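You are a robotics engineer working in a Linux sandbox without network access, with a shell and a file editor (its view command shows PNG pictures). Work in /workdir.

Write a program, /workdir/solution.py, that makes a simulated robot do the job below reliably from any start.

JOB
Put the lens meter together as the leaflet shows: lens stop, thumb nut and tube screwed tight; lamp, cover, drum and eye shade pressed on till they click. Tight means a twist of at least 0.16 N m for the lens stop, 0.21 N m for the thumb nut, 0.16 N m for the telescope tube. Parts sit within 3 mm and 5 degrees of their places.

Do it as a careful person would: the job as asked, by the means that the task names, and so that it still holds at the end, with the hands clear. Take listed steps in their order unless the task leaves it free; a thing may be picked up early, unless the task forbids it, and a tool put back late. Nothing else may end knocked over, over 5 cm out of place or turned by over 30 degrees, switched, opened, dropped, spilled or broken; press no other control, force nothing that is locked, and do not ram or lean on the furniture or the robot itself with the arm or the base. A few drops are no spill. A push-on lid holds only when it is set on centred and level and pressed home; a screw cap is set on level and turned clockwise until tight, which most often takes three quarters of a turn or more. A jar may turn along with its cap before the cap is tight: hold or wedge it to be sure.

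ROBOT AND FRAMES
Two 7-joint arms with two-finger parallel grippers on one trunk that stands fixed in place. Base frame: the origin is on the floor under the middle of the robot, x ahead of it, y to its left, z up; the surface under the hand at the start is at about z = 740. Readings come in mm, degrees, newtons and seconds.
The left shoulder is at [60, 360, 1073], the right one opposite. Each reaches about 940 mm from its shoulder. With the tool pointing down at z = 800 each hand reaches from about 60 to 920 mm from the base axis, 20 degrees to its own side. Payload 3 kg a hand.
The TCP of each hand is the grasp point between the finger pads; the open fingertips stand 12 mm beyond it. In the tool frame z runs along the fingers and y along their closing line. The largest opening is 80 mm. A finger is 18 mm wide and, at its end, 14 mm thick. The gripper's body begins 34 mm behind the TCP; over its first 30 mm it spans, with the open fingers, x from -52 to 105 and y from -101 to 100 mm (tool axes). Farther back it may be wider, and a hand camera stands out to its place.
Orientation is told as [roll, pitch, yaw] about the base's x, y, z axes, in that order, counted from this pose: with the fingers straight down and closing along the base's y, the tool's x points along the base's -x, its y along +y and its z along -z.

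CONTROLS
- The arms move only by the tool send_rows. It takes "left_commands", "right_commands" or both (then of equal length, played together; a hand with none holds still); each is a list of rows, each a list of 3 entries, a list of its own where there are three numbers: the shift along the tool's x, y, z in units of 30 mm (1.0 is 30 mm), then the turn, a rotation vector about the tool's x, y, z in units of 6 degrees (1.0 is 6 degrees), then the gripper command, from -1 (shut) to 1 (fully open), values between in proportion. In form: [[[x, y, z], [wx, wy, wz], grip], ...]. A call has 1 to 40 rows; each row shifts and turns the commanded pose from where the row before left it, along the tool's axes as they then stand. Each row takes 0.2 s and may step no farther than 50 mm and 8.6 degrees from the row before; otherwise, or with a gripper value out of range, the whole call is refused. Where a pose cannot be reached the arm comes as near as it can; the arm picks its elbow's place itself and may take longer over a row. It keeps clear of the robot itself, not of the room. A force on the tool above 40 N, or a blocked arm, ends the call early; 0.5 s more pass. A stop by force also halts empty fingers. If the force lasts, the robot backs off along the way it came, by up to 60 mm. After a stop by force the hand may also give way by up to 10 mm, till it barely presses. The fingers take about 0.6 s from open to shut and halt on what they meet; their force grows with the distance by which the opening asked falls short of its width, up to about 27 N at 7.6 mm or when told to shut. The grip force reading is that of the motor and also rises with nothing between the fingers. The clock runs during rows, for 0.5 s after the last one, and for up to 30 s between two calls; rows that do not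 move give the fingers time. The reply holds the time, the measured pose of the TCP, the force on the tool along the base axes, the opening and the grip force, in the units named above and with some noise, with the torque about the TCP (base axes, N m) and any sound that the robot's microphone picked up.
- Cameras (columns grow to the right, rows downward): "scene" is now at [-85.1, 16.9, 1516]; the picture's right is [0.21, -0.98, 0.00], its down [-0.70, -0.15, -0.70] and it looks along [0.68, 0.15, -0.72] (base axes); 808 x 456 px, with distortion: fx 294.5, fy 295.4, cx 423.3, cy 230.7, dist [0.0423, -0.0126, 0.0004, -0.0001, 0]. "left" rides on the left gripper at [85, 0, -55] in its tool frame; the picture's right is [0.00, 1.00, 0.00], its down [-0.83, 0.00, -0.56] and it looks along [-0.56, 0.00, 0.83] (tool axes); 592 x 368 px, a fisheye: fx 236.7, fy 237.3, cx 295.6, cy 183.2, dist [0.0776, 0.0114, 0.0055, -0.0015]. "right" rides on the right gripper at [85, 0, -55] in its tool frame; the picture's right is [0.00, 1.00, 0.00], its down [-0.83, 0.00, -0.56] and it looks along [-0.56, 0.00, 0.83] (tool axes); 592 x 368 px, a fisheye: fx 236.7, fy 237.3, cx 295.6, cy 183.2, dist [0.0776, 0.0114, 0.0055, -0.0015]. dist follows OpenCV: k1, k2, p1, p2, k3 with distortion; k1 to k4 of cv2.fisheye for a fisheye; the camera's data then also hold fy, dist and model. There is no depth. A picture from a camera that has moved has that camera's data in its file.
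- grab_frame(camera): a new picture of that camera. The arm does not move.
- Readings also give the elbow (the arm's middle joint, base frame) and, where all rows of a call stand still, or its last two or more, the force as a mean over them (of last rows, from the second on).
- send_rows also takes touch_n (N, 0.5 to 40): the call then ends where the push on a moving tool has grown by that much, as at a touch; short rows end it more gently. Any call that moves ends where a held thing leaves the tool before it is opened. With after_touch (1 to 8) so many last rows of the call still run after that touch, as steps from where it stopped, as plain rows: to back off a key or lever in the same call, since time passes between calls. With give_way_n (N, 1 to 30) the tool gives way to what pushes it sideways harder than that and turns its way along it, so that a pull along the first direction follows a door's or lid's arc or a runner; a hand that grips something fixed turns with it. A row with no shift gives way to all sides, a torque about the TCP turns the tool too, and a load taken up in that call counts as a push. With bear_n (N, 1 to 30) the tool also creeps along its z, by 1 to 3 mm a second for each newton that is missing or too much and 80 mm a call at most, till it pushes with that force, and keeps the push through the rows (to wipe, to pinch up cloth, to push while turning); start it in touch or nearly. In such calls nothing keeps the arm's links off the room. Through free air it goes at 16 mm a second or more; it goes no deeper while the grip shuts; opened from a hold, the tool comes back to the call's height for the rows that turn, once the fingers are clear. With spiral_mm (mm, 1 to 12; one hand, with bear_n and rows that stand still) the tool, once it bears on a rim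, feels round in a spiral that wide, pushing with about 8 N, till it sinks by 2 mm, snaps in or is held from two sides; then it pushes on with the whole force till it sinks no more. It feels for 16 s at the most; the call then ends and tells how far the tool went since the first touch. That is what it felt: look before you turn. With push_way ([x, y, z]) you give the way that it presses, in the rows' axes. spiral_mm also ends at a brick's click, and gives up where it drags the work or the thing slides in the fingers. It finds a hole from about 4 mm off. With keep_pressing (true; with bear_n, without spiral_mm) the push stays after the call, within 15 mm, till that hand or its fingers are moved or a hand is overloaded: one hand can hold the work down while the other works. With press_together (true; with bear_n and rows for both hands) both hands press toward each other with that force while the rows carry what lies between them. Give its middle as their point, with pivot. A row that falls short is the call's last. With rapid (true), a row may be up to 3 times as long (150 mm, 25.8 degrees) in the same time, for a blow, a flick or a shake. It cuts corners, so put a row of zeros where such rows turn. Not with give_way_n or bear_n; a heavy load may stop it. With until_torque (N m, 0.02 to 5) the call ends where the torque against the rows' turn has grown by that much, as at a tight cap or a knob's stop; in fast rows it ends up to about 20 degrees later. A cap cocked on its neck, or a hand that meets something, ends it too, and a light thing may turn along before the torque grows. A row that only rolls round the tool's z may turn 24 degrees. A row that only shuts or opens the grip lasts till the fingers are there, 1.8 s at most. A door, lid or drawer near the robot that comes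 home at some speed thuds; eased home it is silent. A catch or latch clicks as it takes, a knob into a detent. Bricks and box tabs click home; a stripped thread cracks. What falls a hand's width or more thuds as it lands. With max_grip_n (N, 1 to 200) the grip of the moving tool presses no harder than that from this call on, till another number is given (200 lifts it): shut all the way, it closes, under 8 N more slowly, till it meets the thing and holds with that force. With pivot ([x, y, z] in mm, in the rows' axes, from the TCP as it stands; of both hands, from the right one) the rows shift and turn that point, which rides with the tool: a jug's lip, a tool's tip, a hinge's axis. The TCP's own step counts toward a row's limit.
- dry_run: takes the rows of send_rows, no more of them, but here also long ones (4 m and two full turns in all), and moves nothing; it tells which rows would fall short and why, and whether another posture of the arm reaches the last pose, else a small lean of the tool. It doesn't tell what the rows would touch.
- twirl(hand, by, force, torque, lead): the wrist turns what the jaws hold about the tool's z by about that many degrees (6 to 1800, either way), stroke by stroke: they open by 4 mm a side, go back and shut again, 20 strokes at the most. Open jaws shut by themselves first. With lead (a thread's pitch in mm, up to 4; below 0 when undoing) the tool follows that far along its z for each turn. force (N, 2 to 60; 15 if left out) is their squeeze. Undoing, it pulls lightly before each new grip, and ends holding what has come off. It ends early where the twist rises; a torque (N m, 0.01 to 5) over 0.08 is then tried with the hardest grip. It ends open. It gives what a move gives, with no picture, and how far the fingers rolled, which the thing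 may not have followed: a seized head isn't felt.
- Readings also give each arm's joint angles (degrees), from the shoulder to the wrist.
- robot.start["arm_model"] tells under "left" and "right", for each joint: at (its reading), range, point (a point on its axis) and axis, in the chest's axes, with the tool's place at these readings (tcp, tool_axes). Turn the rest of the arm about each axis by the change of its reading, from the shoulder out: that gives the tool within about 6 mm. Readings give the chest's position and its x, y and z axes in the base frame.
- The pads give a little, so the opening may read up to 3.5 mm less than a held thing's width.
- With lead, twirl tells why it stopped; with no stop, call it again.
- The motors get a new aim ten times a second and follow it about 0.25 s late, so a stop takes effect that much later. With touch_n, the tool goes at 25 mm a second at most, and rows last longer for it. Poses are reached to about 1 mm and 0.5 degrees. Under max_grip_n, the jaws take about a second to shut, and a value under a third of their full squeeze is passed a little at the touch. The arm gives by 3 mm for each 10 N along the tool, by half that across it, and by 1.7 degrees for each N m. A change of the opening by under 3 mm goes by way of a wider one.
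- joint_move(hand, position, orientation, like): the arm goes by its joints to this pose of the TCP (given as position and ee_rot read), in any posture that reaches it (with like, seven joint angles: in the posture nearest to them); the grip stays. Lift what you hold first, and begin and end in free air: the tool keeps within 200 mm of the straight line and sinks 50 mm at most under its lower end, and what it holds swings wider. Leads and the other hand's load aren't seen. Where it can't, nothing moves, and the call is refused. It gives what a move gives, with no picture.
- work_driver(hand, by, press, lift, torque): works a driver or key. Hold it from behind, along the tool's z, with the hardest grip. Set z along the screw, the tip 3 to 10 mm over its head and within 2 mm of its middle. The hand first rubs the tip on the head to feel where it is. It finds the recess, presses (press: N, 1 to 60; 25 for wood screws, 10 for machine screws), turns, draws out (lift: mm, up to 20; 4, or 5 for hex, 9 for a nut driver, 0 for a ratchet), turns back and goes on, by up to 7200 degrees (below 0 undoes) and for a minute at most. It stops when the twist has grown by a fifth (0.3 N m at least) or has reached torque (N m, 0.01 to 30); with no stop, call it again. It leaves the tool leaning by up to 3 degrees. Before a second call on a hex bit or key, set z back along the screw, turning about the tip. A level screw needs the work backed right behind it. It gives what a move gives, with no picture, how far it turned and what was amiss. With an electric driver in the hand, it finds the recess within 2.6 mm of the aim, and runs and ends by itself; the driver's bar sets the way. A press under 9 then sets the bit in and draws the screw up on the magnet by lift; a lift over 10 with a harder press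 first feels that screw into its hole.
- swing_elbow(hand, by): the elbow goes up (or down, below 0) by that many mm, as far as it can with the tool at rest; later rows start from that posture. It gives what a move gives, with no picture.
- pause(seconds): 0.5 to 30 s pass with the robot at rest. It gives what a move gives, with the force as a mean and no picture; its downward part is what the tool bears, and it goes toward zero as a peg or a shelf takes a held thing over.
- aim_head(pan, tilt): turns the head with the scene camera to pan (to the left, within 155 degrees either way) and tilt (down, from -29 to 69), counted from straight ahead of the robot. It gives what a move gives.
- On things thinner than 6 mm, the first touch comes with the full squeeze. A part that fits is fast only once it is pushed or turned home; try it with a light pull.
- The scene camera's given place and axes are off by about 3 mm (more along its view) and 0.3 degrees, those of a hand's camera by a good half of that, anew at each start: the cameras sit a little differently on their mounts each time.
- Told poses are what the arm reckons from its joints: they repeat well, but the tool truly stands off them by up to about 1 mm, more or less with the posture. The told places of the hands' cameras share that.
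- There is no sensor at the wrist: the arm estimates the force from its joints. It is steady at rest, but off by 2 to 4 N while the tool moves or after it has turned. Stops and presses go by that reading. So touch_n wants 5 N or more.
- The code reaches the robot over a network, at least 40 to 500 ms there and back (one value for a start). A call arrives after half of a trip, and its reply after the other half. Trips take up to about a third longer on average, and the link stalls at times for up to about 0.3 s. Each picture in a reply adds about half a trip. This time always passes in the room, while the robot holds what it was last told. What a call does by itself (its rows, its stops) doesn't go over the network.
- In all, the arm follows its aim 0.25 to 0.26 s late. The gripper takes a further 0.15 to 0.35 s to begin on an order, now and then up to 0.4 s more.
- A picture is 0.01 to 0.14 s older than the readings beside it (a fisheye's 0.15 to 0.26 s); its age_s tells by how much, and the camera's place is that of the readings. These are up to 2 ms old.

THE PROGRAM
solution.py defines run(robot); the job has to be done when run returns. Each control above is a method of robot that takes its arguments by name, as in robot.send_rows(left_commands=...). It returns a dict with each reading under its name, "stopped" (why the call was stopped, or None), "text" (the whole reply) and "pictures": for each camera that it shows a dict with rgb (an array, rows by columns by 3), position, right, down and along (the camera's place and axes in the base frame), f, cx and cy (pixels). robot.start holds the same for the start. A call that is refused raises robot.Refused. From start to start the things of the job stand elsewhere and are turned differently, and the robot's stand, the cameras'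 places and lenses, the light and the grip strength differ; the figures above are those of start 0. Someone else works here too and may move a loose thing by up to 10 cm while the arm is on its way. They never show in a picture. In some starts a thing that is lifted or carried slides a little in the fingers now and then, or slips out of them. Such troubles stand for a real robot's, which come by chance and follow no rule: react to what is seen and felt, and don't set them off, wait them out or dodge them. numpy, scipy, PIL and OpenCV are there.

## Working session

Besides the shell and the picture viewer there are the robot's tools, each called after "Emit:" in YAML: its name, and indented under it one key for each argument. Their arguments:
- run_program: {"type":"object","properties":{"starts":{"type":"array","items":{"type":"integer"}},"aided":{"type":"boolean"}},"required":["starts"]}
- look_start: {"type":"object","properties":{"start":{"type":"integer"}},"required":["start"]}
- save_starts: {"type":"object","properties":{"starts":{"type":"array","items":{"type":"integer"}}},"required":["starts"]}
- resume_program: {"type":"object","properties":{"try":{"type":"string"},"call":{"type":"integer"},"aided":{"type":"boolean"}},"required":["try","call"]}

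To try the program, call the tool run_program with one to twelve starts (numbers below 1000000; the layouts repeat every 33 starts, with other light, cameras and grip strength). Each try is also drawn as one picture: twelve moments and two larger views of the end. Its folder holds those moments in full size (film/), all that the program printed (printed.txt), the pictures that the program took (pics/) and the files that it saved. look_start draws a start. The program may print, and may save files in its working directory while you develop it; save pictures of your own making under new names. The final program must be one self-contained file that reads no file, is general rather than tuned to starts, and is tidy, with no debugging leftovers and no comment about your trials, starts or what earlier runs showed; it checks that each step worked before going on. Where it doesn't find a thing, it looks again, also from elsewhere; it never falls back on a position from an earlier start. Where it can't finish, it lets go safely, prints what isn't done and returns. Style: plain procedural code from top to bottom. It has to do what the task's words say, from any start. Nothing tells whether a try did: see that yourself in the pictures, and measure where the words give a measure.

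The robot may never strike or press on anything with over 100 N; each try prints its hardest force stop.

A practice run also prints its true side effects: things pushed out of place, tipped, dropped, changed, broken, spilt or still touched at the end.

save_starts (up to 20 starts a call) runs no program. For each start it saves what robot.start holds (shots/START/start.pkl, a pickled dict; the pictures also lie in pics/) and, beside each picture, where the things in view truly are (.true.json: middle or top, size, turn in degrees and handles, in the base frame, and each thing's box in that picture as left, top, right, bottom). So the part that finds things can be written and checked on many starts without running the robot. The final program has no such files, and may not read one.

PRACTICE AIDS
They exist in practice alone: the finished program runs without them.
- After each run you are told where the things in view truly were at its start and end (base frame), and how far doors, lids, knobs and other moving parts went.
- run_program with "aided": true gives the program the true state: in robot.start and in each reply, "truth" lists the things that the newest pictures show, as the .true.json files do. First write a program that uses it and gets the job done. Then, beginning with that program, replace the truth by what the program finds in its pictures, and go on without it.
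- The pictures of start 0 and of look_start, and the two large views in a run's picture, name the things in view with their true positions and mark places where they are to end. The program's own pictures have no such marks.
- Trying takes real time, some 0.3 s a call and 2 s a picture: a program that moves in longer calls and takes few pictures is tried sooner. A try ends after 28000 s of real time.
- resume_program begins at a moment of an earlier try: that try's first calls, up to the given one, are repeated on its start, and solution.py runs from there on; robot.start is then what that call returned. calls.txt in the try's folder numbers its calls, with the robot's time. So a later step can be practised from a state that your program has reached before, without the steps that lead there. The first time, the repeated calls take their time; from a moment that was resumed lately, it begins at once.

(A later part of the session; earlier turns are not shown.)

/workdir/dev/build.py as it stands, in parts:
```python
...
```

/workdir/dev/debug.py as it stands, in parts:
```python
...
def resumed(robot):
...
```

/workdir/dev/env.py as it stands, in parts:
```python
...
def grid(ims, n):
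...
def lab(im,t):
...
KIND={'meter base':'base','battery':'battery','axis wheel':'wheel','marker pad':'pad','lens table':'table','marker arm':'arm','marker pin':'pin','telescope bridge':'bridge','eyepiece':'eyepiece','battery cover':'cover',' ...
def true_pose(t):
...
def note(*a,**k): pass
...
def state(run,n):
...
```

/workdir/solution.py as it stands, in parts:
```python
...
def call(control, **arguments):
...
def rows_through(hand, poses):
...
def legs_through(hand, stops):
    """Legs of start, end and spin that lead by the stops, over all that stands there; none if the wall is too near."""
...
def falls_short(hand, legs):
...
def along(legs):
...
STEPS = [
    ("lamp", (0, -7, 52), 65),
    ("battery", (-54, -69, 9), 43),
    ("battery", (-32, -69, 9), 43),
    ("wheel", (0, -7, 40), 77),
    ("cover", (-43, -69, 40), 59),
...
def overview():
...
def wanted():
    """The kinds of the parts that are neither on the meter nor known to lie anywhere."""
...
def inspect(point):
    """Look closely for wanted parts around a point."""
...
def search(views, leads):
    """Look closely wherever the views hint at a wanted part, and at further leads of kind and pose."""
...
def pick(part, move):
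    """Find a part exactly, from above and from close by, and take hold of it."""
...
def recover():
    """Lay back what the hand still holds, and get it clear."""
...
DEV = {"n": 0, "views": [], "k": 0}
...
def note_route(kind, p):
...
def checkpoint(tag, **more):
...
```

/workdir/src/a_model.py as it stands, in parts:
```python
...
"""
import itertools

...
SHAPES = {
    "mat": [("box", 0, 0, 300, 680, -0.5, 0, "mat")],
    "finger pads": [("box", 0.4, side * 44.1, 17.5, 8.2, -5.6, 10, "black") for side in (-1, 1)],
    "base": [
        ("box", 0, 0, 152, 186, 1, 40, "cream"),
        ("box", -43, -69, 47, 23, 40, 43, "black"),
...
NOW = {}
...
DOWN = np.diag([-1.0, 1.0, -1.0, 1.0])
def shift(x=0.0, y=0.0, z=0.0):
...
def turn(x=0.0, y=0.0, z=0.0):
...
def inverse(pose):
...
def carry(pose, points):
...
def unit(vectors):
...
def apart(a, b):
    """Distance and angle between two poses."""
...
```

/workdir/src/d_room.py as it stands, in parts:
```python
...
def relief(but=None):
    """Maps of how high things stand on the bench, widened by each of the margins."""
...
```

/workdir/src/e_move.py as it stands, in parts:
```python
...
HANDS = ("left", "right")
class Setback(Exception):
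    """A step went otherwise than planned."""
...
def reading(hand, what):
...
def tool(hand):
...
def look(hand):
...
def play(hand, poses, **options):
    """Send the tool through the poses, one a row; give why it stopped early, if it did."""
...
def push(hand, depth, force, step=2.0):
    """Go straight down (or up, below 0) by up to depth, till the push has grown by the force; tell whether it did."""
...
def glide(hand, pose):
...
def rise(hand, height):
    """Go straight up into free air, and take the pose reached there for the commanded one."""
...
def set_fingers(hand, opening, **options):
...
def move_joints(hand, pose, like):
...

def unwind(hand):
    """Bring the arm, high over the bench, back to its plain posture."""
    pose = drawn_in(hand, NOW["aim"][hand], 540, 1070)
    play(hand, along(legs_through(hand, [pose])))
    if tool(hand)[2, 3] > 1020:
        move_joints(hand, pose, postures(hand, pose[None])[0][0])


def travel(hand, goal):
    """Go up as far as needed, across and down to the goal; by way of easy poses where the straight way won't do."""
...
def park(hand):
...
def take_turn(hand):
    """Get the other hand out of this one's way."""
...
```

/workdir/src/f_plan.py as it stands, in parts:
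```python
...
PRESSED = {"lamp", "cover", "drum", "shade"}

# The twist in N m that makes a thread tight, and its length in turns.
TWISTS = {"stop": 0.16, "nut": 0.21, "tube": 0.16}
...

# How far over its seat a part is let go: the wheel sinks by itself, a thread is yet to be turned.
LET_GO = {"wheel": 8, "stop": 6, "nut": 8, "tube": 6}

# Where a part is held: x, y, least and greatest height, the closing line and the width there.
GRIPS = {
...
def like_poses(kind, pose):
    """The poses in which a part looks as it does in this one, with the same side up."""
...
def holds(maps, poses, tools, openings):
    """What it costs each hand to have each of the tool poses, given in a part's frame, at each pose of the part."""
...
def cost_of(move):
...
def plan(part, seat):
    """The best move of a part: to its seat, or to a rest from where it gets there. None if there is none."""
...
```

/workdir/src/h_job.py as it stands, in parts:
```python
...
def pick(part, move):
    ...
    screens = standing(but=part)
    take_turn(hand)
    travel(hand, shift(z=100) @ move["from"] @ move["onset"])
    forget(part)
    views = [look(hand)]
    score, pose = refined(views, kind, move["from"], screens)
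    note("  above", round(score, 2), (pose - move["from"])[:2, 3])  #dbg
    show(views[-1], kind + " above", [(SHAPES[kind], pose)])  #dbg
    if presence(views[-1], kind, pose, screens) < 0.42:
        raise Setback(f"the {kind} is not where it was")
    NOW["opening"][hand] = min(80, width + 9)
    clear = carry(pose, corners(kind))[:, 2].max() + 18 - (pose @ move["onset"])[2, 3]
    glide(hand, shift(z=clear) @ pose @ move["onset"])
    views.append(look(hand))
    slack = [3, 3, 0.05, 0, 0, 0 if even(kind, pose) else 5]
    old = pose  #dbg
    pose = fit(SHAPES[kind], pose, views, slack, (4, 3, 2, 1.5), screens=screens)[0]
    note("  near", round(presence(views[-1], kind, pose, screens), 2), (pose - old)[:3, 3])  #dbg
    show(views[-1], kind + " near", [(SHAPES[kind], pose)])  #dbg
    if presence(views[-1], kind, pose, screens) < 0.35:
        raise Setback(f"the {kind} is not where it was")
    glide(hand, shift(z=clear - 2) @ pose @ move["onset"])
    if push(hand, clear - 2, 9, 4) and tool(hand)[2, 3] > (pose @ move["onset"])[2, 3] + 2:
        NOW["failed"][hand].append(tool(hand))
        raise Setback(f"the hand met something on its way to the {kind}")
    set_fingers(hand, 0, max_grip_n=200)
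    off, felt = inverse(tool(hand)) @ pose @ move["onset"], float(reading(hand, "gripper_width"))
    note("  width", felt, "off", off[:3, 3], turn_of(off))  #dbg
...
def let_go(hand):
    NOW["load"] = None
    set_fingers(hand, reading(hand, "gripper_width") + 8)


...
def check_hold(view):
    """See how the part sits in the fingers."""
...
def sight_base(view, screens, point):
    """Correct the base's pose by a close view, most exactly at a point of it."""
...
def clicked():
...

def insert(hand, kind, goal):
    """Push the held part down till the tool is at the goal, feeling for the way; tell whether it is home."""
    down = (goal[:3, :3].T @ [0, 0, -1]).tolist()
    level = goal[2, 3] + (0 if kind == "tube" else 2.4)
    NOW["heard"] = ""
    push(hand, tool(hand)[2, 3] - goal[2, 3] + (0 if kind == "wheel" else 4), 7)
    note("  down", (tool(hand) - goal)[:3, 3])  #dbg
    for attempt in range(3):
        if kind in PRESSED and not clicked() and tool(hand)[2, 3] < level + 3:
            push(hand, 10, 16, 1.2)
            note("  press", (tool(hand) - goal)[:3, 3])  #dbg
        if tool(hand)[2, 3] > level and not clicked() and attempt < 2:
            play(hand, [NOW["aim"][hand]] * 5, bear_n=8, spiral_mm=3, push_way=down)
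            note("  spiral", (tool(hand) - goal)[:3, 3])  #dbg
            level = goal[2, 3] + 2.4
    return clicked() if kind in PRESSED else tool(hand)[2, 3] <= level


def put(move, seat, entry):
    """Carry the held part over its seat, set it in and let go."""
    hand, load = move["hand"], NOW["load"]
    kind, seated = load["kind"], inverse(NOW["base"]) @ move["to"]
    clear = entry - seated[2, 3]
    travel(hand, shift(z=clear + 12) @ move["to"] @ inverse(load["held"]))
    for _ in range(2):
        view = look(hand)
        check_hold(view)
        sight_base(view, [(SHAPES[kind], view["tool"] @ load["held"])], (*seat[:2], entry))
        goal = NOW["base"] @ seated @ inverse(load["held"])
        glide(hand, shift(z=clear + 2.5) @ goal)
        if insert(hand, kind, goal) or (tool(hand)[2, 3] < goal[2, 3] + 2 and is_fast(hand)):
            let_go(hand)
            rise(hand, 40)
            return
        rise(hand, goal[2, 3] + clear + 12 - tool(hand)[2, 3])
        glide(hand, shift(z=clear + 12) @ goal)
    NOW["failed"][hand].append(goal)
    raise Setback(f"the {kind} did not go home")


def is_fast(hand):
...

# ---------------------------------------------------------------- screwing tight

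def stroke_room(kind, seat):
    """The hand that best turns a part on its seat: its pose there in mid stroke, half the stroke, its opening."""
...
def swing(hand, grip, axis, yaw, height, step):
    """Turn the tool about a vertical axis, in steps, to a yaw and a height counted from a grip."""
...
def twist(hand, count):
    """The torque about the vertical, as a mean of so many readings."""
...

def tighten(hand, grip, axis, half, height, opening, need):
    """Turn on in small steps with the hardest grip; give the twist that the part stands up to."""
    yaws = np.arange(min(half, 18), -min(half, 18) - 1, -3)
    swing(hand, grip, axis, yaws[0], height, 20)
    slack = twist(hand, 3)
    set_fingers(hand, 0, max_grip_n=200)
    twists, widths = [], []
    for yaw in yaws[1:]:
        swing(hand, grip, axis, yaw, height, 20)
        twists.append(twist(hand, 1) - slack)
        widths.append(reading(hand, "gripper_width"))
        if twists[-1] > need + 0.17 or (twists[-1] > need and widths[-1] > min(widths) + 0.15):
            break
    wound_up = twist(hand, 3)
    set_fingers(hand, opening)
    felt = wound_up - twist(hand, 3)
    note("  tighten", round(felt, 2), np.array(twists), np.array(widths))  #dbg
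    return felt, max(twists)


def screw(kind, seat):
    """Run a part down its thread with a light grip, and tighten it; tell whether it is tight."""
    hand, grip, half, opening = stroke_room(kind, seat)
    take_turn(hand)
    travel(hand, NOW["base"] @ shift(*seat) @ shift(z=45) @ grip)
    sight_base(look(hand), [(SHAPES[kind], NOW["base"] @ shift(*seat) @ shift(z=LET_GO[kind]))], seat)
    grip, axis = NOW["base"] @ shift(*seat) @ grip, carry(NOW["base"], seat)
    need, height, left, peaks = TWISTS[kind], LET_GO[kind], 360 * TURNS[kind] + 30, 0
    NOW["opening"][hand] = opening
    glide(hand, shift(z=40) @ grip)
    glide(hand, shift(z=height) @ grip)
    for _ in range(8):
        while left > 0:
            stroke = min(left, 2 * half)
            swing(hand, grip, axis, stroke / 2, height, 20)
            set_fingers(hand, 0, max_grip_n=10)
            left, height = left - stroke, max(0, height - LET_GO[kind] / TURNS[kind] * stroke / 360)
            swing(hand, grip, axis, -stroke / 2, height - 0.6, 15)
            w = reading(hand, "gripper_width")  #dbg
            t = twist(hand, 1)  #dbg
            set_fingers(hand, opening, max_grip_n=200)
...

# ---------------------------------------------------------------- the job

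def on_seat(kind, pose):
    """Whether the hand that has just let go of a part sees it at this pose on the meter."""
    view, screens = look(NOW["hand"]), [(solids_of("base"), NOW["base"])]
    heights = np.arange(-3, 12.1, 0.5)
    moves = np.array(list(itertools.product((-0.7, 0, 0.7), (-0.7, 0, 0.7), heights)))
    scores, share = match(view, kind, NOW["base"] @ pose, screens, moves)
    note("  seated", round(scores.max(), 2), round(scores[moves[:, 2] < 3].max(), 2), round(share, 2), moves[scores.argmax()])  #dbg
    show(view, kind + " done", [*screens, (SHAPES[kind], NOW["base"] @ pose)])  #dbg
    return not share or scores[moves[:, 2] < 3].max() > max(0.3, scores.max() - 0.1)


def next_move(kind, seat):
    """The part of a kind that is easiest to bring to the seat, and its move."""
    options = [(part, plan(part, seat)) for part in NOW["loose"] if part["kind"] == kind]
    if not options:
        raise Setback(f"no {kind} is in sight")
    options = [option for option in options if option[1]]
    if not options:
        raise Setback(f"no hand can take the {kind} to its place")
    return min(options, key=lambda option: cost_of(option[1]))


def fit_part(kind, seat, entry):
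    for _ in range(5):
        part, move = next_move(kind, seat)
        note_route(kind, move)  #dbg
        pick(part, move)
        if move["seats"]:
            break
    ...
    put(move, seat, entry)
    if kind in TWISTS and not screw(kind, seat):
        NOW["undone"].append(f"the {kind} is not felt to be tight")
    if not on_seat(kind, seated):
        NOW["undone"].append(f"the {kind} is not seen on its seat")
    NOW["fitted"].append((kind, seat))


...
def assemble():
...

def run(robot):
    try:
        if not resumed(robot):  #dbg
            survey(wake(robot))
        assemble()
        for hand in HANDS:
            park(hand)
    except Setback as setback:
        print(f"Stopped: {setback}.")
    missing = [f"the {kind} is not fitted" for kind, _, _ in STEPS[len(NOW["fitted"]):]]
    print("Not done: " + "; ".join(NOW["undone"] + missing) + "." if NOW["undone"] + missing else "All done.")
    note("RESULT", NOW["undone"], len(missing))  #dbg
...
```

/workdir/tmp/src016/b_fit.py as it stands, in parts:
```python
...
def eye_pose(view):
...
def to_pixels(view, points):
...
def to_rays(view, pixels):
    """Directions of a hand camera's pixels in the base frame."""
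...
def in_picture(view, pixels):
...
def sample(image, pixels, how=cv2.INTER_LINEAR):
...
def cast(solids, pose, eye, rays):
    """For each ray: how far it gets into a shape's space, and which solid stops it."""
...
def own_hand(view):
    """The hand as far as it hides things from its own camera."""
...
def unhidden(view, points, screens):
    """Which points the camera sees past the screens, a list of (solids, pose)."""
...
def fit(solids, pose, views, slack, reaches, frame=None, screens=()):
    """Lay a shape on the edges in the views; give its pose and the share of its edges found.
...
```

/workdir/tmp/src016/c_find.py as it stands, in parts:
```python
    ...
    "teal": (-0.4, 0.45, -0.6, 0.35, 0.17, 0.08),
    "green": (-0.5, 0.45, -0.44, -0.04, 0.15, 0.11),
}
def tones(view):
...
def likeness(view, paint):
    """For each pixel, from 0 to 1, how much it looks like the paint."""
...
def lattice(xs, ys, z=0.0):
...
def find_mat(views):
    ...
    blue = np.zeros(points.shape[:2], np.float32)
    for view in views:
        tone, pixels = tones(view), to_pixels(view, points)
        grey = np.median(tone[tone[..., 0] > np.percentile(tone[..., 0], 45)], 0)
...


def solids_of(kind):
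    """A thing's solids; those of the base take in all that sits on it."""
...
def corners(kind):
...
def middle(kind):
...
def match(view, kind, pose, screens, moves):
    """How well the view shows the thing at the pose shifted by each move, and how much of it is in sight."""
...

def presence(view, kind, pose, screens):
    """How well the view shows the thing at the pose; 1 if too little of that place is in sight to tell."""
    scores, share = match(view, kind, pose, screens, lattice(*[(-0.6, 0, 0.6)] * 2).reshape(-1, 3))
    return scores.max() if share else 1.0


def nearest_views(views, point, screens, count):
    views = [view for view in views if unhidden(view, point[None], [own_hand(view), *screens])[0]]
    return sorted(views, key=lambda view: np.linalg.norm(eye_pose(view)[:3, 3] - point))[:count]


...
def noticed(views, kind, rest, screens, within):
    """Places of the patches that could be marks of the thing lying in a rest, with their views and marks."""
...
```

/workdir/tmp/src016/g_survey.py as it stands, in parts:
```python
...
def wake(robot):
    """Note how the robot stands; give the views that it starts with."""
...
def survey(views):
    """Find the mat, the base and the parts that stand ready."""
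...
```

View /workdir/tmp/a.png

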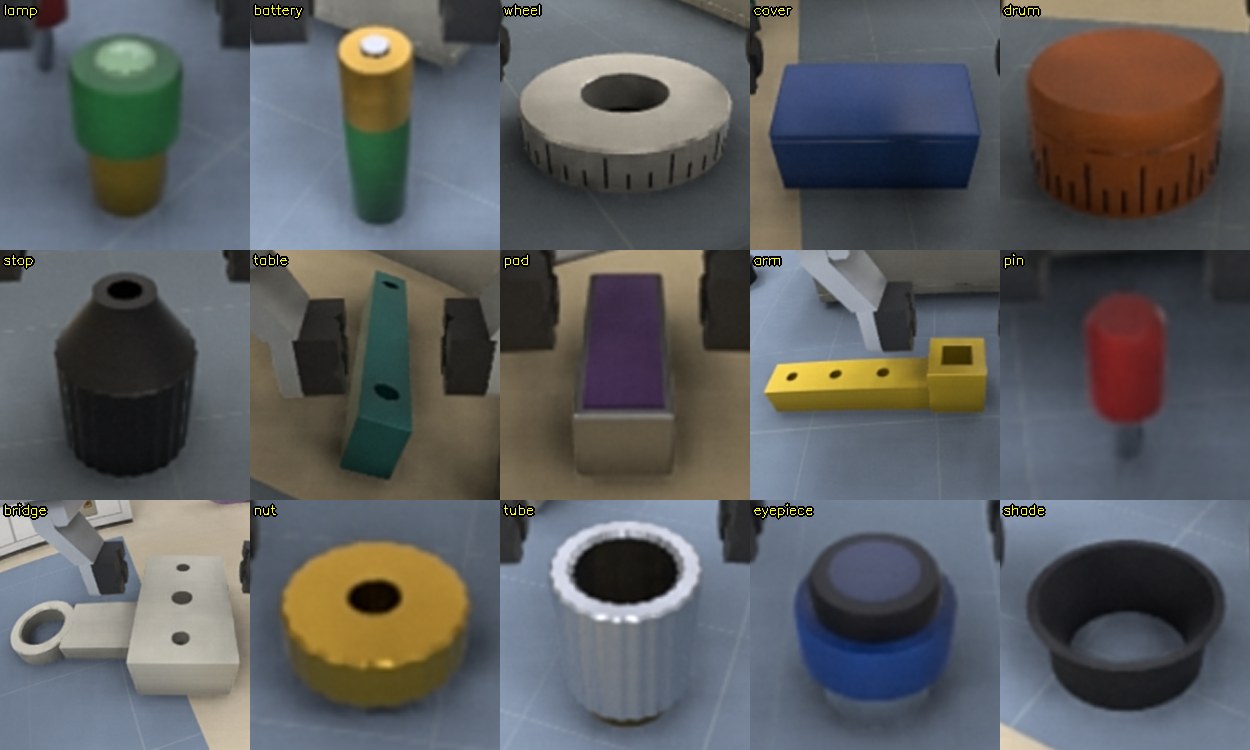

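```bash
cd /workdir && cat > dev/ed.py <<'E'
def sub(f,a,b):
    f='/workdir/src/'+f; s=open(f).read(); assert s.count(a)==1,(f,a,s.count(a)); open(f,'w').write(s.replace(a,b))
def span(f,a,z,b):
    "replace from a up to (not including) z"
    f='/workdir/src/'+f; s=open(f).read(); i=s.index(a); j=s.index(z,i+1) if z else len(s); open(f,'w').write(s[:i]+b+s[j:])
E
cd dev; python - <<'E'
from ed import *
span('f_plan.py','# The twist in N m','# How far over','''# For each thread: the twist in N m that makes it tight, its length in turns, and the
# grip in N that runs it down.
THREADS = {"stop": (0.16, 3, 10), "nut": (0.21, 6.3, 17), "tube": (0.16, 3, 10)}

''')
sub('f_plan.py','# Where a part is held:','''# How far the fingers stand apart to press on a part that has no top in its middle.
STRADDLE = {"wheel": 38, "arm": 13, "bridge": 20, "nut": 14, "tube": 20, "shade": 26}

# Where a part is held:''')
sub('e_move.py','''def unwind(hand):''','''def relax(hand):
    """Make the measured pose the commanded one, so that the hand presses on nothing."""
    with contextlib.suppress(Setback):
        move_joints(hand, tool(hand), reading(hand, "joint angles"))


def unwind(hand):''')
sub('a_model.py','import itertools','import contextlib\nimport itertools')
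sub('h_job.py','''    NOW["load"] = None
    set_fingers(hand, reading''','''    NOW["load"] = None
    relax(hand)
    set_fingers(hand, reading''')
span('h_job.py','def insert(','# ---------------------------------------------------------------- screwing','''def insert(hand, kind, goal):
    """Push the held part down till the tool is at the goal, feeling for the way; tell whether it got there."""
    NOW["heard"] = ""
    push(hand, tool(hand)[2, 3] - goal[2, 3] + (0 if kind == "wheel" else 7), 7)
    note("  down", (tool(hand) - goal)[:3, 3])  #dbg
    if tool(hand)[2, 3] > goal[2, 3] + (0 if kind == "tube" else 5 if kind in PRESSED else 2.4) and not clicked():
        play(hand, [NOW["aim"][hand]] * 5, bear_n=8, spiral_mm=3, push_way=(-goal[2, :3]).tolist())
        relax(hand)
        note("  spiral", (tool(hand) - goal)[:3, 3])  #dbg
    if kind in PRESSED and not clicked() and tool(hand)[2, 3] < goal[2, 3] + 5:
        push(hand, 10, 16, 1.2)
        note("  press", (tool(hand) - goal)[:3, 3])  #dbg
    return clicked() or tool(hand)[2, 3] < goal[2, 3] + 2.7


def put(move, seat, entry):
    """Carry the held part over its seat, set it in and let go."""
    hand, load = move["hand"], NOW["load"]
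    kind, seated = load["kind"], inverse(NOW["base"]) @ move["to"]
    clear = entry - seated[2, 3]
    travel(hand, shift(z=clear + 12) @ move["to"] @ inverse(load["held"]))
    for twitch in (0, 1, -1):
        view = look(hand)
        check_hold(view)
        sight_base(view, [(SHAPES[kind], view["tool"] @ load["held"])], (*seat[:2], entry))
        goal = NOW["base"] @ seated @ turn(z=0.6 * twitch) @ inverse(load["held"])
        glide(hand, shift(z=clear + 2.5) @ goal)
        if insert(hand, kind, goal):
            let_go(hand)
            rise(hand, 40)
            return
        rise(hand, goal[2, 3] + clear + 12 - tool(hand)[2, 3])
        glide(hand, shift(z=clear + 12) @ goal)
    NOW["failed"][hand].append(goal)
    raise Setback(f"the {kind} did not go home")


def tamp(kind, seated, force):
    """Press on a part that sits on the meter with the fingertips; give how far it then stands over its seat."""
    leans = np.repeat(np.arange(-48, 49, 8), 4)
    tips = np.array([shift(z=corners(kind)[:, 2].max()) @ turn(z=90 * i) @ turn(y=lean) @ DOWN
                     @ shift(-9 * np.sign(lean), 0, -12) for i, lean in enumerate(leans)])
    poses, opening = like_poses(kind, NOW["base"] @ seated), STRADDLE.get(kind, 2)
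    costs = holds(relief(), poses[None], tips, np.full(len(tips), opening))[:, :, 0] + abs(leans[:, None]) / 13
    costs[int(NOW["hand"] == "left")] += 2
    if costs.min() == np.inf:
        raise Setback(f"there is no room to press on the {kind}")
    side, tip, pose = np.unravel_index(costs.argmin(), costs.shape)
    hand, goal = HANDS[side], poses[pose] @ tips[tip]
    take_turn(hand)
    NOW["opening"][hand] = opening
    travel(hand, shift(z=40) @ goal)
    push(hand, 44 + 0.3 * force, force)
    relax(hand)
    gap = tool(hand)[2, 3] - goal[2, 3]
    note("  tamp", (tool(hand) - goal)[:3, 3])  #dbg
    rise(hand, 35)
    return gap


''')
span('h_job.py','def tighten(','# ---------------------------------------------------------------- the job','''def tighten(hand, grip, axis, half, height, opening, need):
    """Turn on in small steps with the hardest grip.

    Give the twist that the part stands up to, and whether its corners forced the fingers apart.
    """
    yaws = np.arange(min(half, 24), -min(half, 24) - 1, -3)
    swing(hand, grip, axis, yaws[0], height, 20)
    slack = twist(hand, 3)
    set_fingers(hand, 0, max_grip_n=200)
    widths = []
    twists = []  #dbg
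    for yaw in yaws[1:]:
        swing(hand, grip, axis, yaw, height, 20)
        widths.append(reading(hand, "gripper_width"))
        twists.append(twist(hand, 1) - slack)  #dbg
        if twist(hand, 1) - slack > need + 0.22 or min(widths[0], widths[-1]) > min(widths) + 0.15:
            break
    wound_up = twist(hand, 4)
    set_fingers(hand, opening)
    felt = wound_up - twist(hand, 4)
    note("  tighten", round(felt, 2), len(twists), round(max(twists), 2), round(np.ptp(widths), 1))  #dbg
    note("     ", np.array(twists), np.array(widths), quiet=True)  #dbg
    return felt, np.ptp(widths) > 0.15


def screw(kind, seat):
    """Run a part down its thread with a light grip, and tighten it; tell whether it is tight."""
    hand, grip, half, opening = stroke_room(kind, seat)
    take_turn(hand)
    travel(hand, NOW["base"] @ shift(*seat) @ shift(z=45) @ grip)
    sight_base(look(hand), [(SHAPES[kind], NOW["base"] @ shift(*seat) @ shift(z=LET_GO[kind]))], seat)
    grip, axis = NOW["base"] @ shift(*seat) @ grip, carry(NOW["base"], seat)
    need, turns, squeeze = THREADS[kind]
    height, left, twists = LET_GO[kind], 360 * turns + 30, []
    NOW["opening"][hand] = opening
    glide(hand, shift(z=40) @ grip)
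    glide(hand, shift(z=height) @ grip)
    for _ in range(10):
        while left > 0:
            stroke = min(left, 2 * half)
            swing(hand, grip, axis, stroke / 2, height, 20)
            set_fingers(hand, 0, max_grip_n=squeeze)
            left, height = left - stroke, max(0, height - LET_GO[kind] / turns * stroke / 360)
            swing(hand, grip, axis, -stroke / 2, height - 0.6, 15)
            set_fingers(hand, opening, max_grip_n=200)
        felt, forced = tighten(hand, grip, axis, half, height, opening, need)
        twists += [felt] if forced else []
        if felt > need + 0.1 or (len(twists) > 2 and max(twists) > need):
            rise(hand, 45)
            return True
        left, squeeze = (45, 200) if forced or felt > need / 2 else (240, THREADS[kind][2])
    rise(hand, 45)
    return False


''')
span('h_job.py','def next_move','def next_move'[:0]+'def fit_part','''def make_sure(kind, seated):
    """See, or else feel, that a part is home; one that is not is to be taken up again."""
    if on_seat(kind, seated) and (clicked() or kind not in PRESSED):
        return
    for force in (14, 22, 30) if kind in PRESSED else (9, 9):
        gap = tamp(kind, seated, force)
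        if clicked() if kind in PRESSED else abs(gap) < 3:
            return
        if gap < -3:
            raise Setback(f"the {kind} is not on its seat")
    if kind in THREADS:
        NOW["undone"].append(f"the {kind} stands {gap:.0f} mm over its seat")
        return
    NOW["loose"].append({"kind": kind, "pose": shift(z=max(0, gap)) @ NOW["base"] @ seated})
    raise Setback(f"the {kind} is not home")


def next_move(kind, seat):
    """The part of a kind that is easiest to bring to the seat, and its move."""
    options = [(part, plan(part, seat)) for part in NOW["loose"] if part["kind"] == kind]
    if not options:
        raise Setback(f"no {kind} is in sight")
    options = [option for option in options if option[1]]
    if not options:
        raise Setback(f"no hand can take the {kind} to its place")
    return min(options, key=lambda option: cost_of(option[1]))


''')
sub('h_job.py','''    if kind in TWISTS and not screw(kind, seat):
        NOW["undone"].append(f"the {kind} is not felt to be tight")
    if not on_seat(kind, seated):
        NOW["undone"].append(f"the {kind} is not seen on its seat")
''','''    tight = kind not in THREADS or screw(kind, seat)
    make_sure(kind, seated)
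    if not tight:
        NOW["undone"].append(f"the {kind} is not felt to be tight")
''')
span('h_job.py','def run(robot)','    missing =','''def run(robot):
    try:
        if not resumed(robot):  #dbg
            survey(wake(robot))
        assemble()
    except Setback as setback:
        print(f"Stopped: {setback}.")
    for hand in HANDS if NOW["mat"] is not None else ():
        with contextlib.suppress(Setback):
            park(hand)
''')
sub('h_job.py','scores.max() - 0.1)','scores.max() - 0.04)')
E
grep -h "  seated" ../runs/016*/log.txt | awk '{d=$2-$3; if (d>0.0||$2<0.45) print}'; grep -h "in hand" ../runs/016*/log.txt | awk '$4<0.42||$3<0.45' | cut -c1-110; python - <<'E'
from env import *
import re
for run in sorted(glob.glob('/workdir/runs/016*')):
    r=run.split('/')[-1]; V,S=load(r); o=[]
    for n,tag,uv,last,items in S:
        if tag.endswith(('near','above')):
            k=tag.split()[0]; v=V[n]; P=items[0][1]; state(r,n)
            sc=[(solids_of('base'),NOW['base'])]
            pr=presence(v,k,P,sc); sh=fit(SHAPES[k],P,[v],[.3,.3,.01,0,0,0],(1.5,1.5),screens=sc)[1]
            tr=[np.linalg.norm(true_pose(t)[1][:2,3]-P[:2,3]) for t in v['truth'] if KIND.get(t['name'])==k]
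            if pr<0.52 or sh<0.4 or (tr and min(tr)>3): o.append(f"{n} {tag} p{pr:.2f} s{sh:.2f} d{min(tr+[999]):.0f}")
    print(r[4:],' | '.join(o))
E
```

```text
  seated 0.41 0.41 0.79 [0. 0. 0.]
  seated 0.57 0.5 0.92 [-0.7  0.7  5.5]
  in hand 0.68 0.4 [-0.18 -0.06 -0.2 ] 0.0 wide 0.76 [-1.6  -0.12  0.82] -0.1 55.2
  in hand 0.49 0.39 [ 0.06 -0.05  0.08] 0.0 wide 0.6 [-1.06 -0.04  0.74] 6.4 9.0
  in hand 0.22 0.3 [-0.02  0.13 -0.01] -0.7 wide 0.23 [-0.13  0.06  0.36] -1.4 41.9
  in hand 0.43 0.6 [-0.09 -0.21 -0.13] -0.0 wide 0.46 [ 0.   -0.44 -0.59] 1.6 33.9
  in hand 0.5 0.4 [-0.04  0.03 -0.06] 0.0 wide 0.66 [-1.42  0.03  0.65] 5.5 9.3
  in hand 0.6 0.38 [ 0.   -0.12  0.  ] 0.0 wide 0.71 [-0.84 -0.12  0.43] 4.3 8.6
  in hand 0.68 0.41 [-0.26 -0.03 -0.36] 0.0 wide 0.74 [-1.29 -0.06  0.51] 5.8 8.6
  in hand 0.67 0.37 [ 0.1  -0.21  0.14] -0.0 wide 0.66 [ 0.16 -0.19  0.48] -1.7 8.6
  in hand 0.39 0.76 [-0.    0.04  0.  ] -0.0 wide 0.66 [-0.14 -0.11  0.26] -1.6 32.6
  in hand 0.43 0.39 [-0.01 -0.29  0.  ] 0.0 wide 0.83 [-2.38 -0.04  1.35] 1.5 52.9
  in hand 0.42 0.66 [-0.05 -0.09 -0.04] -0.0 wide 0.61 [-2.77 -0.2   1.96] 2.3 32.1
  in hand 0.6 0.41 [-0.15  0.11 -0.2 ] 0.0 wide 0.7 [-1.43  0.12  0.54] 5.0 9.2
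  in hand 0.46 0.29 [0.17 0.08 0.22] -0.0 wide 0.55 [-1.13  0.08  0.59] 6.4 9.2
  in hand 0.42 0.64 [-0.13 -0.04 -0.17] 0.0 wide 0.95 [-2.71  0.07  1.56] 0.7 28.6
  in hand 0.44 0.79 [ 0.25 -0.09  0.31] -0.0 wide 0.58 [ 0.28 -0.04 -0.  ] -1.5 32.6
  in hand 0.59 0.34 [-0.09  0.04 -0.13] -0.0 wide 0.73 [-1.06  0.02  0.27] 5.6 9.0
  in hand 0.59 0.39 [-0.32 -0.13 -0.43] -0.0 wide 0.65 [-1.55 -0.13 -0.23] 5.7 8.8
  in hand 0.34 0.65 [-0.79  0.03 -1.11] 0.0 wide 0.52 [-1.14 -0.06 -0.37] -6.3 14.6
  in hand 0.28 0.63 [-0.7  0.1 -1. ] 0.0 wide 0.18 [-0.84  0.01 -0.15] -6.0 14.6
start0 
start1 98 battery above p0.70 s0.81 d23 | 100 battery near p0.09 s0.01 d50 | 132 battery above p0.75 s0.84 d24 | 134 battery near p0.72 s0.76 d24 | 178 battery above p0.77 s0.82 d23 | 180 battery near p0.72 s0.81 d23
start10 
start11 
start14 77 wheel near p0.23 s0.50 d0 | 115 wheel near p0.24 s0.59 d0 | 152 wheel near p0.24 s0.54 d0 | 191 wheel near p0.46 s0.59 d0 | 206 wheel above p0.66 s0.75 d7 | 208 wheel near p0.50 s0.43 d7 | 223 wheel above p0.80 s0.84 d6 | 225 wheel near p0.75 s0.83 d6 | 268 wheel above p0.68 s0.63 d5 | 270 wheel near p0.59 s0.44 d5 | 284 wheel above p0.33 s0.41 d4 | 315 wheel above p0.66 s0.67 d8 | 317 wheel near p0.52 s0.48 d8 | 332 wheel above p0.32 s0.38 d4 | 364 wheel above p0.36 s0.38 d6
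start21 
start29 
start30 130 stop near p0.06 s0.00 d83 | 405 pin above p0.73 s0.67 d12 | 407 pin near p0.63 s0.53 d12 | 452 pin above p0.75 s0.67 d12 | 454 pin near p0.62 s0.54 d12 | 499 pin above p0.73 s0.70 d12 | 501 pin near p0.63 s0.58 d12 | 559 pin above p0.73 s0.72 d11 | 561 pin near p0.63 s0.57 d11
start5 451 bridge near p0.08 s0.01 d81 | 799 shade near p0.48 s0.66 d999
start6 568 tube above p0.49 s0.64 d999 | 570 tube near p0.49 s0.54 d999
start8 
start9 24 lamp near p0.12 s0.00 d84 | 60 lamp near p0.51 s0.68 d0 | 91 lamp above p0.51 s0.61 d12 | 93 lamp near p0.50 s0.30 d11 | 135 lamp above p0.57 s0.61 d13 | 137 lamp near p0.63 s0.52 d13 | 204 lamp above p0.57 s0.43 d10 | 206 lamp near p0.61 s0.48 d10 | 250 lamp above p0.49 s0.63 d13 | 252 lamp near p0.50 s0.43 d12 | 294 lamp above p0.59 s0.45 d11 | 296 lamp near p0.63 s0.53 d12 | 363 lamp above p0.57 s0.44 d9 | 365 lamp near p0.60 s0.54 d9
```

```bash
cd /workdir/dev; python - <<'E'
from ed import *
sub('h_job.py','''    pose = fit(SHAPES[kind], pose, views, slack, (4, 3, 2, 1.5), screens=screens)[0]
''','''    pose = fit(SHAPES[kind], pose, views, slack, (4, 3, 2, 1.5), screens=screens)[0]
''')
sub('h_job.py','''    note("  near", round(presence(views[-1], kind, pose, screens), 2), (pose - old)[:3, 3])  #dbg''','''    note("  near", round(presence(views[-1], kind, pose, screens), 2), (pose - old)[:2, 3])  #dbg''')
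span('c_find.py','def presence','def nearest_views','''def presence(view, kind, pose, screens):
    """How well the view shows the thing at the pose; 1 if too little of that place is in sight to tell."""
    scores, share = match(view, kind, pose, screens, lattice(*[(-0.6, 0, 0.6)] * 2).reshape(-1, 3))
    edges = fit(SHAPES[kind], pose, [view], [0.3, 0.3, 0, 0, 0, 0], (1.5, 1.5), screens=screens)[1]
    return (scores.max() + edges) / 2 if share else 1.0


''')
sub('h_job.py','screens) < 0.42:','screens) < 0.38:')
sub('h_job.py','screens) < 0.35:','screens) < 0.3:')
E
python - <<'E'
from env import *
ims=[]
for r,p in (('016_start10',(916,303)),('016_start21',(861,-71))):
    V,S=load(r); state(r,200); NOW['fitted']=[]
    for n in sorted(V)[:16]:
        v=V[n]; P=shift(*p,740); sc=[(solids_of('base'),NOW['base'])]
        s,sh=match(v,'battery',P,sc,lattice(*[np.arange(-4,5)]*2).reshape(-1,3))
        d=np.linalg.norm(eye_pose(v)[:3,3]-P[:3,3])
        if sh: 
            nt=noticed([v],'battery',shift(z=740),sc,lambda q:np.linalg.norm(q[:2]-p)<40)
            print(r,n,d.round(),s.max().round(2),round(sh,2),[(x[0][:2]-p).round().tolist() for x in nt])
            u=to_pixels(v,carry(P,(0,0,24))).astype(int); im=cv2.copyMakeBorder(np.uint8(v['rgb']),30,30,30,30,0)[u[1]:u[1]+60,u[0]:u[0]+60,::-1][::-1,::-1]
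            ims.append(lab(cv2.resize(im,None,fx=2.5,fy=2.5,interpolation=cv2.INTER_CUBIC),n))
cv2.imwrite('/workdir/tmp/a.png',grid(ims[:16],8))
E
head -32 ../runs/016_start10/log.txt | tail -14 | cut -c1-150
```

```text
016_start10 5 510.0 0.62 1.0 []
016_start10 8 415.0 0.63 1.0 []
016_start10 16 586.0 0.62 0.96 []
016_start10 19 716.0 0.73 0.63 []
016_start10 34 474.0 0.64 1.0 []
016_start10 37 576.0 0.57 1.0 []
016_start10 40 291.0 0.68 1.0 []
016_start10 45 608.0 0.58 1.0 []
016_start10 48 439.0 0.52 0.27 []
016_start10 51 580.0 0.62 1.0 []
016_start10 57 792.0 0.38 0.24 []
016_start21 5 572.0 0.55 0.64 []
016_start21 8 458.0 0.55 1.0 []
016_start21 13 553.0 0.54 1.0 []
016_start21 16 532.0 0.29 1.0 []
016_start21 22 303.0 0.53 1.0 []
016_start21 25 202.0 0.53 1.0 []
016_start21 30 250.0 0.59 1.0 []
016_start21 44 529.0 0.16 1.0 []
016_start21 49 589.0 0.54 1.0 []
016_start21 52 368.0 0.6 1.0 []
016_start21 55 565.0 0.55 1.0 []
016_start21 60 592.0 0.53 0.33 []
016_start21 63 356.0 0.55 1.0 []
016_start21 66 489.0 0.14 1.0 []
found base 0.65 [724.  89. 771.] 
     lead battery 0.35 [ 881. -251.  747.] up [-1. -0.  0.]
     lead battery 0.34 [788. 337. 764.] up [-0. -0. -1.]
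     lead battery 0.34 [787. 336. 764.] up [-0.  0. -1.]
     lead battery 0.34 [ 903. -220.  764.] 
     lead battery 0.34 [614. 420. 764.] up [-0.  0. -1.]
  inspect [ 881.44 -251.04  746.93]
     maybe battery 0.4 [ 854. -239.  764.] 
     maybe battery 0.4 [ 854. -239.  764.] 
     maybe battery 0.34 [ 846. -222.  747.] up [-1. -0. -0.]
     maybe battery 0.32 [ 865. -195.  764.] 
     maybe battery 0.32 [ 861. -221.  747.] up [-1.  0. -0.]
     lead battery 0.39 [ 853. -239.  764.] 
     lead battery 0.33 [791. 338. 764.] up [-0. -0. -1.]
```

View /workdir/tmp/a.png

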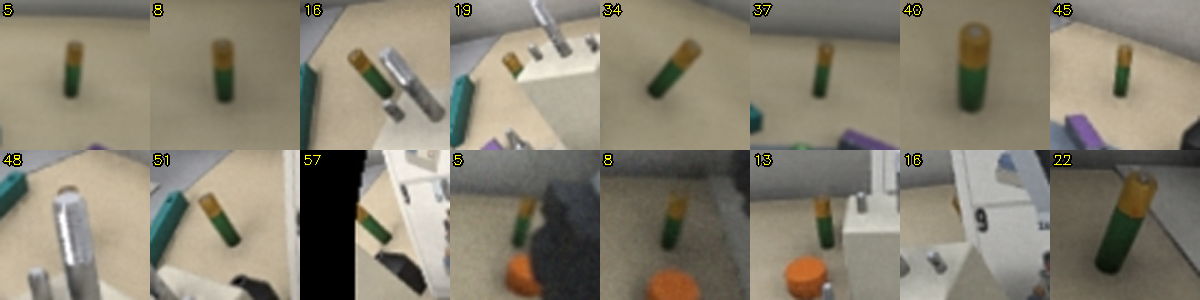

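```bash
cd /workdir/dev; python - <<'E'
from env import *
for r,p,ns in (('016_start10',(916,303),(8,34,40)),('016_start21',(861,-71),(8,22,25,30))):
    V,S=load(r)
    for n in ns:
        v=V[n]; e=unit((eye_pose(v)[:3,3]-[*p,0])*[1,1,0])*7
        px=to_pixels(v,np.array([[*p,754]+e,[*p,781]+e,[p[0],p[1]+25,740]]))[None]
        print(n,sample(tones(v),px)[0].ravel()-np.tile(NOW['cast'][v['name']],3),sample(likeness(v,'green'),px)[0],sample(likeness(v,'brass'),px)[0])
E
```

```text
8 [-1.09 -0.34 -0.28 -0.63  0.27 -0.91  0.11  0.08 -0.2 ] [0.32 0.   0.09] [0.02 0.85 0.5 ]
34 [-1.02 -0.38 -0.27 -0.51  0.27 -0.94  0.13  0.08 -0.21] [0.4  0.   0.08] [0.01 0.88 0.51]
40 [-1.02 -0.35 -0.27 -0.55  0.3  -0.98  0.1   0.08 -0.2 ] [0.39 0.   0.08] [0.01 0.75 0.5 ]
8 [-1.35 -0.3  -0.29 -0.62  0.29 -0.94 -0.1   0.08 -0.22] [0.2  0.   0.09] [0.02 0.77 0.57]
22 [-1.4  -0.35 -0.29 -0.73  0.32 -1.01 -0.34  0.08 -0.22] [0.21 0.   0.09] [0.01 0.6  0.57]
25 [-1.48 -0.32 -0.31 -0.69  0.27 -0.94 -0.37  0.09 -0.21] [0.16 0.   0.09] [0.01 0.8  0.52]
30 [-1.39 -0.31 -0.31 -0.74  0.3  -1.06 -0.3   0.09 -0.21] [0.18 0.   0.09] [0.02 0.61 0.54]
```

```bash
cd /workdir/dev; cat > p1.py <<'E'
from env import *
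import collections
D=collections.defaultdict(list)
for run in sorted(glob.glob('/workdir/runs/016*')):
    r=run.split('/')[-1]; V,S=load(r); n0=min(int(f.split('_')[-1][:-4]) for f in glob.glob(run+'/ck_*')); state(r,n0)
    jobs=[(n,[(p['kind'],p['pose']) for p in NOW['loose']]) for n in sorted(V)[:5]]+[(n,[(t.split()[0],it[0][1])]) for n,t,_,_,it in S if t.endswith('above')]
    for n,things in jobs:
        v=V[n]; T=tones(v)-np.float32(NOW['cast'][v['name']]); eye=eye_pose(v)[:3,3]
        for k,P in things:
            if np.linalg.norm(P[:3,3]-eye)>480: continue
            px=to_pixels(v,carry(P,corners(k))); lo,hi=px.min(0).astype(int)-2,px.max(0).astype(int)+3
            if not in_picture(v,px).all(): continue
            A=lattice(np.arange(lo[0],hi[0]),np.arange(lo[1],hi[1]))[...,:2]; rays=to_rays(v,A.reshape(-1,2)); d,w=cast(SHAPES[k],P,eye,rays)
            ok=unhidden(v,eye+rays*np.minimum(d,900)[:,None],[own_hand(v),(SHAPES['base'],NOW['base'])])
            pa=np.array([s[7] or 'none' for s in SHAPES[k]]+[''])[w]
            for p in set(pa)-{''}:
                m=cv2.erode(np.uint8((pa==p)&ok).reshape(A.shape[:2]),None)>0
                if m.sum()>5 and (p!='none' or k=='pad'): x=sample(T,A)[m]; D[p,k].append(x[np.random.randint(len(x),size=40)])
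pickle.dump(dict(D),open('/workdir/tmp/tones.pkl','wb'))
for (p,k),v in sorted(D.items()):
    x=np.vstack(v); q=np.percentile(x,[8,50,92],axis=0); print(f'{p:7}{k:9}',q[:,0],q[:,1],q[:,2])
E
python p1.py
```

```text
black  eyepiece  [-1.12 -0.77 -0.51] [-0.14 -0.06 -0.01] [0.09 0.22 0.4 ]
black  shade     [-1.5  -1.25 -0.79] [-0.05 -0.01  0.04] [-0.03  0.06  0.11]
black  stop      [-1.34 -1.05 -0.69] [-0.08 -0.02  0.04] [-0.06  0.06  0.14]
black  tube      [-1.56 -1.25 -0.85] [0.   0.08 0.15] [-0.42 -0.19 -0.  ]
blue   cover     [-0.97 -0.24 -0.08] [-0.44 -0.35 -0.24] [0.56 0.7  0.79]
blue   eyepiece  [-0.77 -0.57 -0.42] [-0.5  -0.39 -0.26] [0.58 0.74 0.85]
brass  battery   [-0.68 -0.16  0.39] [0.03 0.17 0.24] [-0.83 -0.58 -0.25]
brass  lamp      [-0.96 -0.77 -0.35] [-0.06  0.05  0.24] [-0.97 -0.46 -0.19]
brass  nut       [-0.56 -0.1   0.16] [0.15 0.21 0.23] [-1.04 -0.93 -0.66]
cream  bridge    [-0.16  0.38  0.5 ] [0.01 0.03 0.03] [-0.11 -0.1  -0.07]
green  battery   [-1.18 -0.87 -0.54] [-0.59 -0.42 -0.2 ] [-0.23 -0.02  0.1 ]
green  lamp      [-0.86 -0.33  0.05] [-0.74 -0.48 -0.25] [-0.21 -0.13 -0.07]
none   pad       [-0.74 -0.55 -0.27] [-0.11 -0.06  0.07] [-0.17  0.14  0.17]
orange drum      [-0.78 -0.12 -0.  ] [0.48 0.55 0.59] [-0.98 -0.84 -0.63]
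purple pad       [-0.45 -0.32 -0.19] [0.25 0.38 0.5 ] [0.36 0.47 0.57]
red    pin       [-0.89 -0.51 -0.16] [0.59 0.88 1.09] [-0.57 -0.44 -0.26]
steel  eyepiece  [-0.59 -0.52 -0.4 ] [-0.13 -0.11 -0.09] [0.16 0.18 0.24]
steel  tube      [-0.43 -0.19  0.38] [-0.1  -0.02  0.07] [-0.18  0.04  0.16]
teal   table     [-0.86 -0.31 -0.09] [-0.79 -0.65 -0.46] [0.23 0.35 0.43]
white  wheel     [-0.13  0.47  0.58] [-0.    0.01  0.02] [-0.05 -0.02 -0.01]
yellow arm       [-0.64  0.03  0.21] [0.12 0.15 0.18] [-1.22 -0.96 -0.75]
```

```bash
cd /workdir/dev; python - <<'E'
from ed import *
sub('c_find.py','"green": (-0.5, 0.45, -0.44, -0.04, 0.15, 0.11)','"green": (-0.7, 0.55, -0.45, -0.1, 0.15, 0.14)')
sub('c_find.py','''        for view in views:
            _, _, sizes, centres = cv2.connectedComponentsWithStats(np.uint8(likeness(view, paint) > 0.5))''','''        for view, level in itertools.product(views, (0.5, 0.75)):
            _, _, sizes, centres = cv2.connectedComponentsWithStats(np.uint8(likeness(view, paint) > level))''')
E
cat > drop.py <<'E'
_travel = travel
def travel(hand, goal):
    load = NOW["load"]
    if not load or not DEV.get("drop"): return _travel(hand, goal)
    DEV["drop"] = False; rng = DEV["rng"]
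    legs = legs_through(hand, [goal])
    if not legs or falls_short(hand, legs): legs = [(NOW["aim"][hand], shift(z=70) @ NOW["aim"][hand], 0)]
    poses = along(legs); z = np.array([p[2, 3] for p in poses]) - NOW["aim"][hand][2, 3]
    k = int(np.argmax(z > min(z.max() - 1, rng.uniform(25, 100)))) if rng.random() < 0.55 else int(rng.integers(3, len(poses)))
    play(hand, poses[:max(0, k - 3)])
    rest = (poses + poses[-1:] * 3)[max(0, k - 3):k + 3]
    tilt = unit(rng.normal(size=3) * [1, 1, 0]) * rng.uniform(2, 12)
    rest = [p @ turn(*tilt * min(1, (i + 1) / 4)) for i, p in enumerate(rest)]
    rows = rows_through(hand, rest)
    for r in rows[-4:]: r[2] = float(min(1, (load["width"] + 6) / 40 - 1))
    NOW["load"], NOW["opening"][hand] = None, load["width"] + 6
    call("send_rows", **{f"{hand}_commands": rows}, rapid=True); relax(hand)
    note("DROP", load["kind"], DEV["n"], poses[k][:3, 3].round())
    raise Setback("test drop")
E
cat > x5.py <<'E'
NAMES = {'battery': 'battery', 'wheel': 'axis wheel', 'pad': 'marker pad', 'table': 'lens table', 'arm': 'marker arm', 'pin': 'marker pin', 'bridge': 'telescope bridge', 'eyepiece': 'eyepiece', 'cover': 'battery cover', 'lamp': 'target lamp', 'stop': 'lens stop', 'drum': 'power drum'}
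def assemble():
    rng = DEV["rng"] = np.random.default_rng(int(abs(NOW["base"][:2, 3]).sum() * 10))
    order = [STEPS[i] for i in rng.permutation(18)]
    order = [s for s in order if s[0] not in NAMES] + [s for s in order if s[0] in NAMES]
    for i, (kind, seat, entry) in enumerate(order):
        try:
            part, move = next_move(kind, seat); note_route(kind, move); pick(part, move)
            DEV["drop"] = True
            travel(move["hand"], shift(z=entry - seat[2] + 12) @ move["to"] @ inverse(NOW["load"]["held"]))
        except Setback as e:
            note("SETBACK", e); DEV["drop"] = False
            try: recover()
            except Setback: pass
        if kind not in wanted(): continue
        try:
            checkpoint("fallen", kind=kind); note("CASE", DEV["n"], kind)
            if kind not in NAMES:
                search(overview(), [])
            else:
                if i % 5 == 2: overview()
                cs = []
                for cam in (NOW["hand"], "scene"):
                    NOW["robot"].grab_frame(camera=cam)
                    cs = [np.array(t["centre"]) for t in DEV["truth"] if t["name"] == NAMES[kind]]
                    cs = [c for c in cs if all(np.linalg.norm(carry(p["pose"], middle(kind))[:2] - c[:2]) > 12 for p in NOW["loose"] if p["kind"] == kind)]
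                    if cs: break
                note("TRUE", kind, cs)
                if cs and cs[0][2] > 700:
                    inspect(cs[0])
                    if kind in wanted(): note("UNSEEN"); NOW["loose"].append({"kind": kind, "pose": shift(*cs[0] - middle(kind)), "fake": True})
        except Setback as e: note("SETBACK", e)
        if kind in wanted(): note("LOST"); NOW["loose"].append({"kind": kind, "pose": shift(10, 0, 0), "fake": True})
    overview()
def final_look(): pass
E
python build.py +drop.py +x5.py; cd ..; python -c "
import ast,sys;ast.parse(open('solution.py').read())"; python dev/build.py >/dev/null; cd dev; (time OMP_NUM_THREADS=1 python mock.py 3 pin) 2>&1 | tail -8; tail -5 ../runs/mock3/log.txt; cd ..; python dev/build.py +drop.py +x5.py
```

```text
1958 lines
Setback: the fingers did not shut on the pin as meant.
Setback: the fingers did not shut on the pin as meant.
Stopped: the pin could not be fitted.
Not done: the pin is not fitted; the bridge is not fitted; the nut is not fitted; the tube is not fitted; the eyepiece is not fitted; the shade is not fitted.

real	2m5.789s
user	2m2.737s
sys	0m2.306s
  near 0.81 [-0.11  0.11]
  width 13.2 off [-0.01 -0.02 -0.03] [0.   0.   0.03]
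SETBACK 613 the fingers did not shut on the pin as meant
RESULT [] 6
END real 125 cpu 125 clock 994.2 calls 624 pics 144
1958 lines
```

```bash
cd /workdir; grep -n -m1 -A42 "pin slipped" runs/mock3/log.txt | cut -c1-130
```

```text
121:SETBACK 303 the pin slipped
122-found base 0.8 [700. -17. 771.] 
123-     lead pin 0.67 [ 617. -137.  745.] up [-1. -0. -0.]
124-     lead pin 0.5 [ 616. -137.  749.] up [-0.  0. -1.]
125-     lead pin 0.41 [ 615. -140.  757.] 
126-     lead pin 0.41 [ 615. -139.  757.] 
127-     lead pin 0.39 [ 614. -142.  757.] 
128-  inspect [ 617.45 -137.2   744.89]
129-     maybe pin 0.78 [ 617. -137.  745.] up [-1. -0. -0.]
130-     maybe pin 0.55 [ 620. -140.  749.] up [-0. -0. -1.]
131-     maybe pin 0.32 [ 624. -143.  757.] 
132-     maybe pin 0.29 [ 616. -134.  757.] 
133-     maybe pin 0.27 [ 617. -137.  757.] 
134-found pin 0.78 [ 617. -137.  745.] up [-1. -0. -0.]
135-missing []
136-pin #330 t=457.0 left pitch 0->0 yaw -50->-4 w10 cost 0.7  
137-  above 0.82 [0.02 0.11]
138-  near 0.81 [-0.09 -0.04]
139-  width 9.9 off [-0.02 -0.03  0.  ] [ 0. -0. -0.]
140-  in hand 0.97 0.94 [ 0.02 -0.09  0.03] -0.0 wide 0.97 [-0.49 -0.09  0.42] -0.2 9.9
141-  base 0.86 [-0.06  0.02  0.03] [-0.02 -0.01 -0.03]
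142-    #346 touch; row's line 
143-  down [ 0.03  0.04 -0.03]
144-  seated 0.91 0.91 0.64 [ 0.7  0.  -1.5]
145-pin #350 t=489.2 left pitch -0->-0 yaw -120->-4 w10 cost 1.3  
146-  above 0.82 [ 0.11 -0.13]
147-  near 0.82 [-0.1   0.06]
148-  width 9.9 off [-0.03  0.01  0.  ] [ 0. -0.  0.]
149-  in hand 0.91 0.87 [ 0.05 -0.09  0.07] -0.0 wide 0.89 [-0.35 -0.09  0.36] -0.2 9.9
150-  base 0.85 [-0.02  0.15 -0.05] [-0.02 -0.03  0.07]
151-    #364 touch; row's line 
152-  down [ 0.03  0.   -0.02]
153-  seated 0.76 0.76 0.64 [ 0.7  0.  -1. ]
154-pin #368 t=515.8 right pitch 8->-82 yaw 112->136 w10 cost 16.0 SLANT [20.  0.  0.] 
155-  above 0.8 [0.06 0.03]
156-  near 0.83 [0.04 0.01]
157-  width 13.3 off [-0.02  0.02 -0.02] [0.   0.   0.01]
158-SETBACK 379 the fingers did not shut on the pin as meant
159-found base 0.8 [700. -17. 771.] 
160-     lead pin 0.66 [ 618. -137.  745.] up [-1. -0. -0.]
161-     lead pin 0.48 [ 620. -139.  749.] up [-0. -0. -1.]
162-     lead pin 0.4 [ 616. -138.  757.] 
163-     lead pin 0.39 [ 616. -138.  757.] 
```

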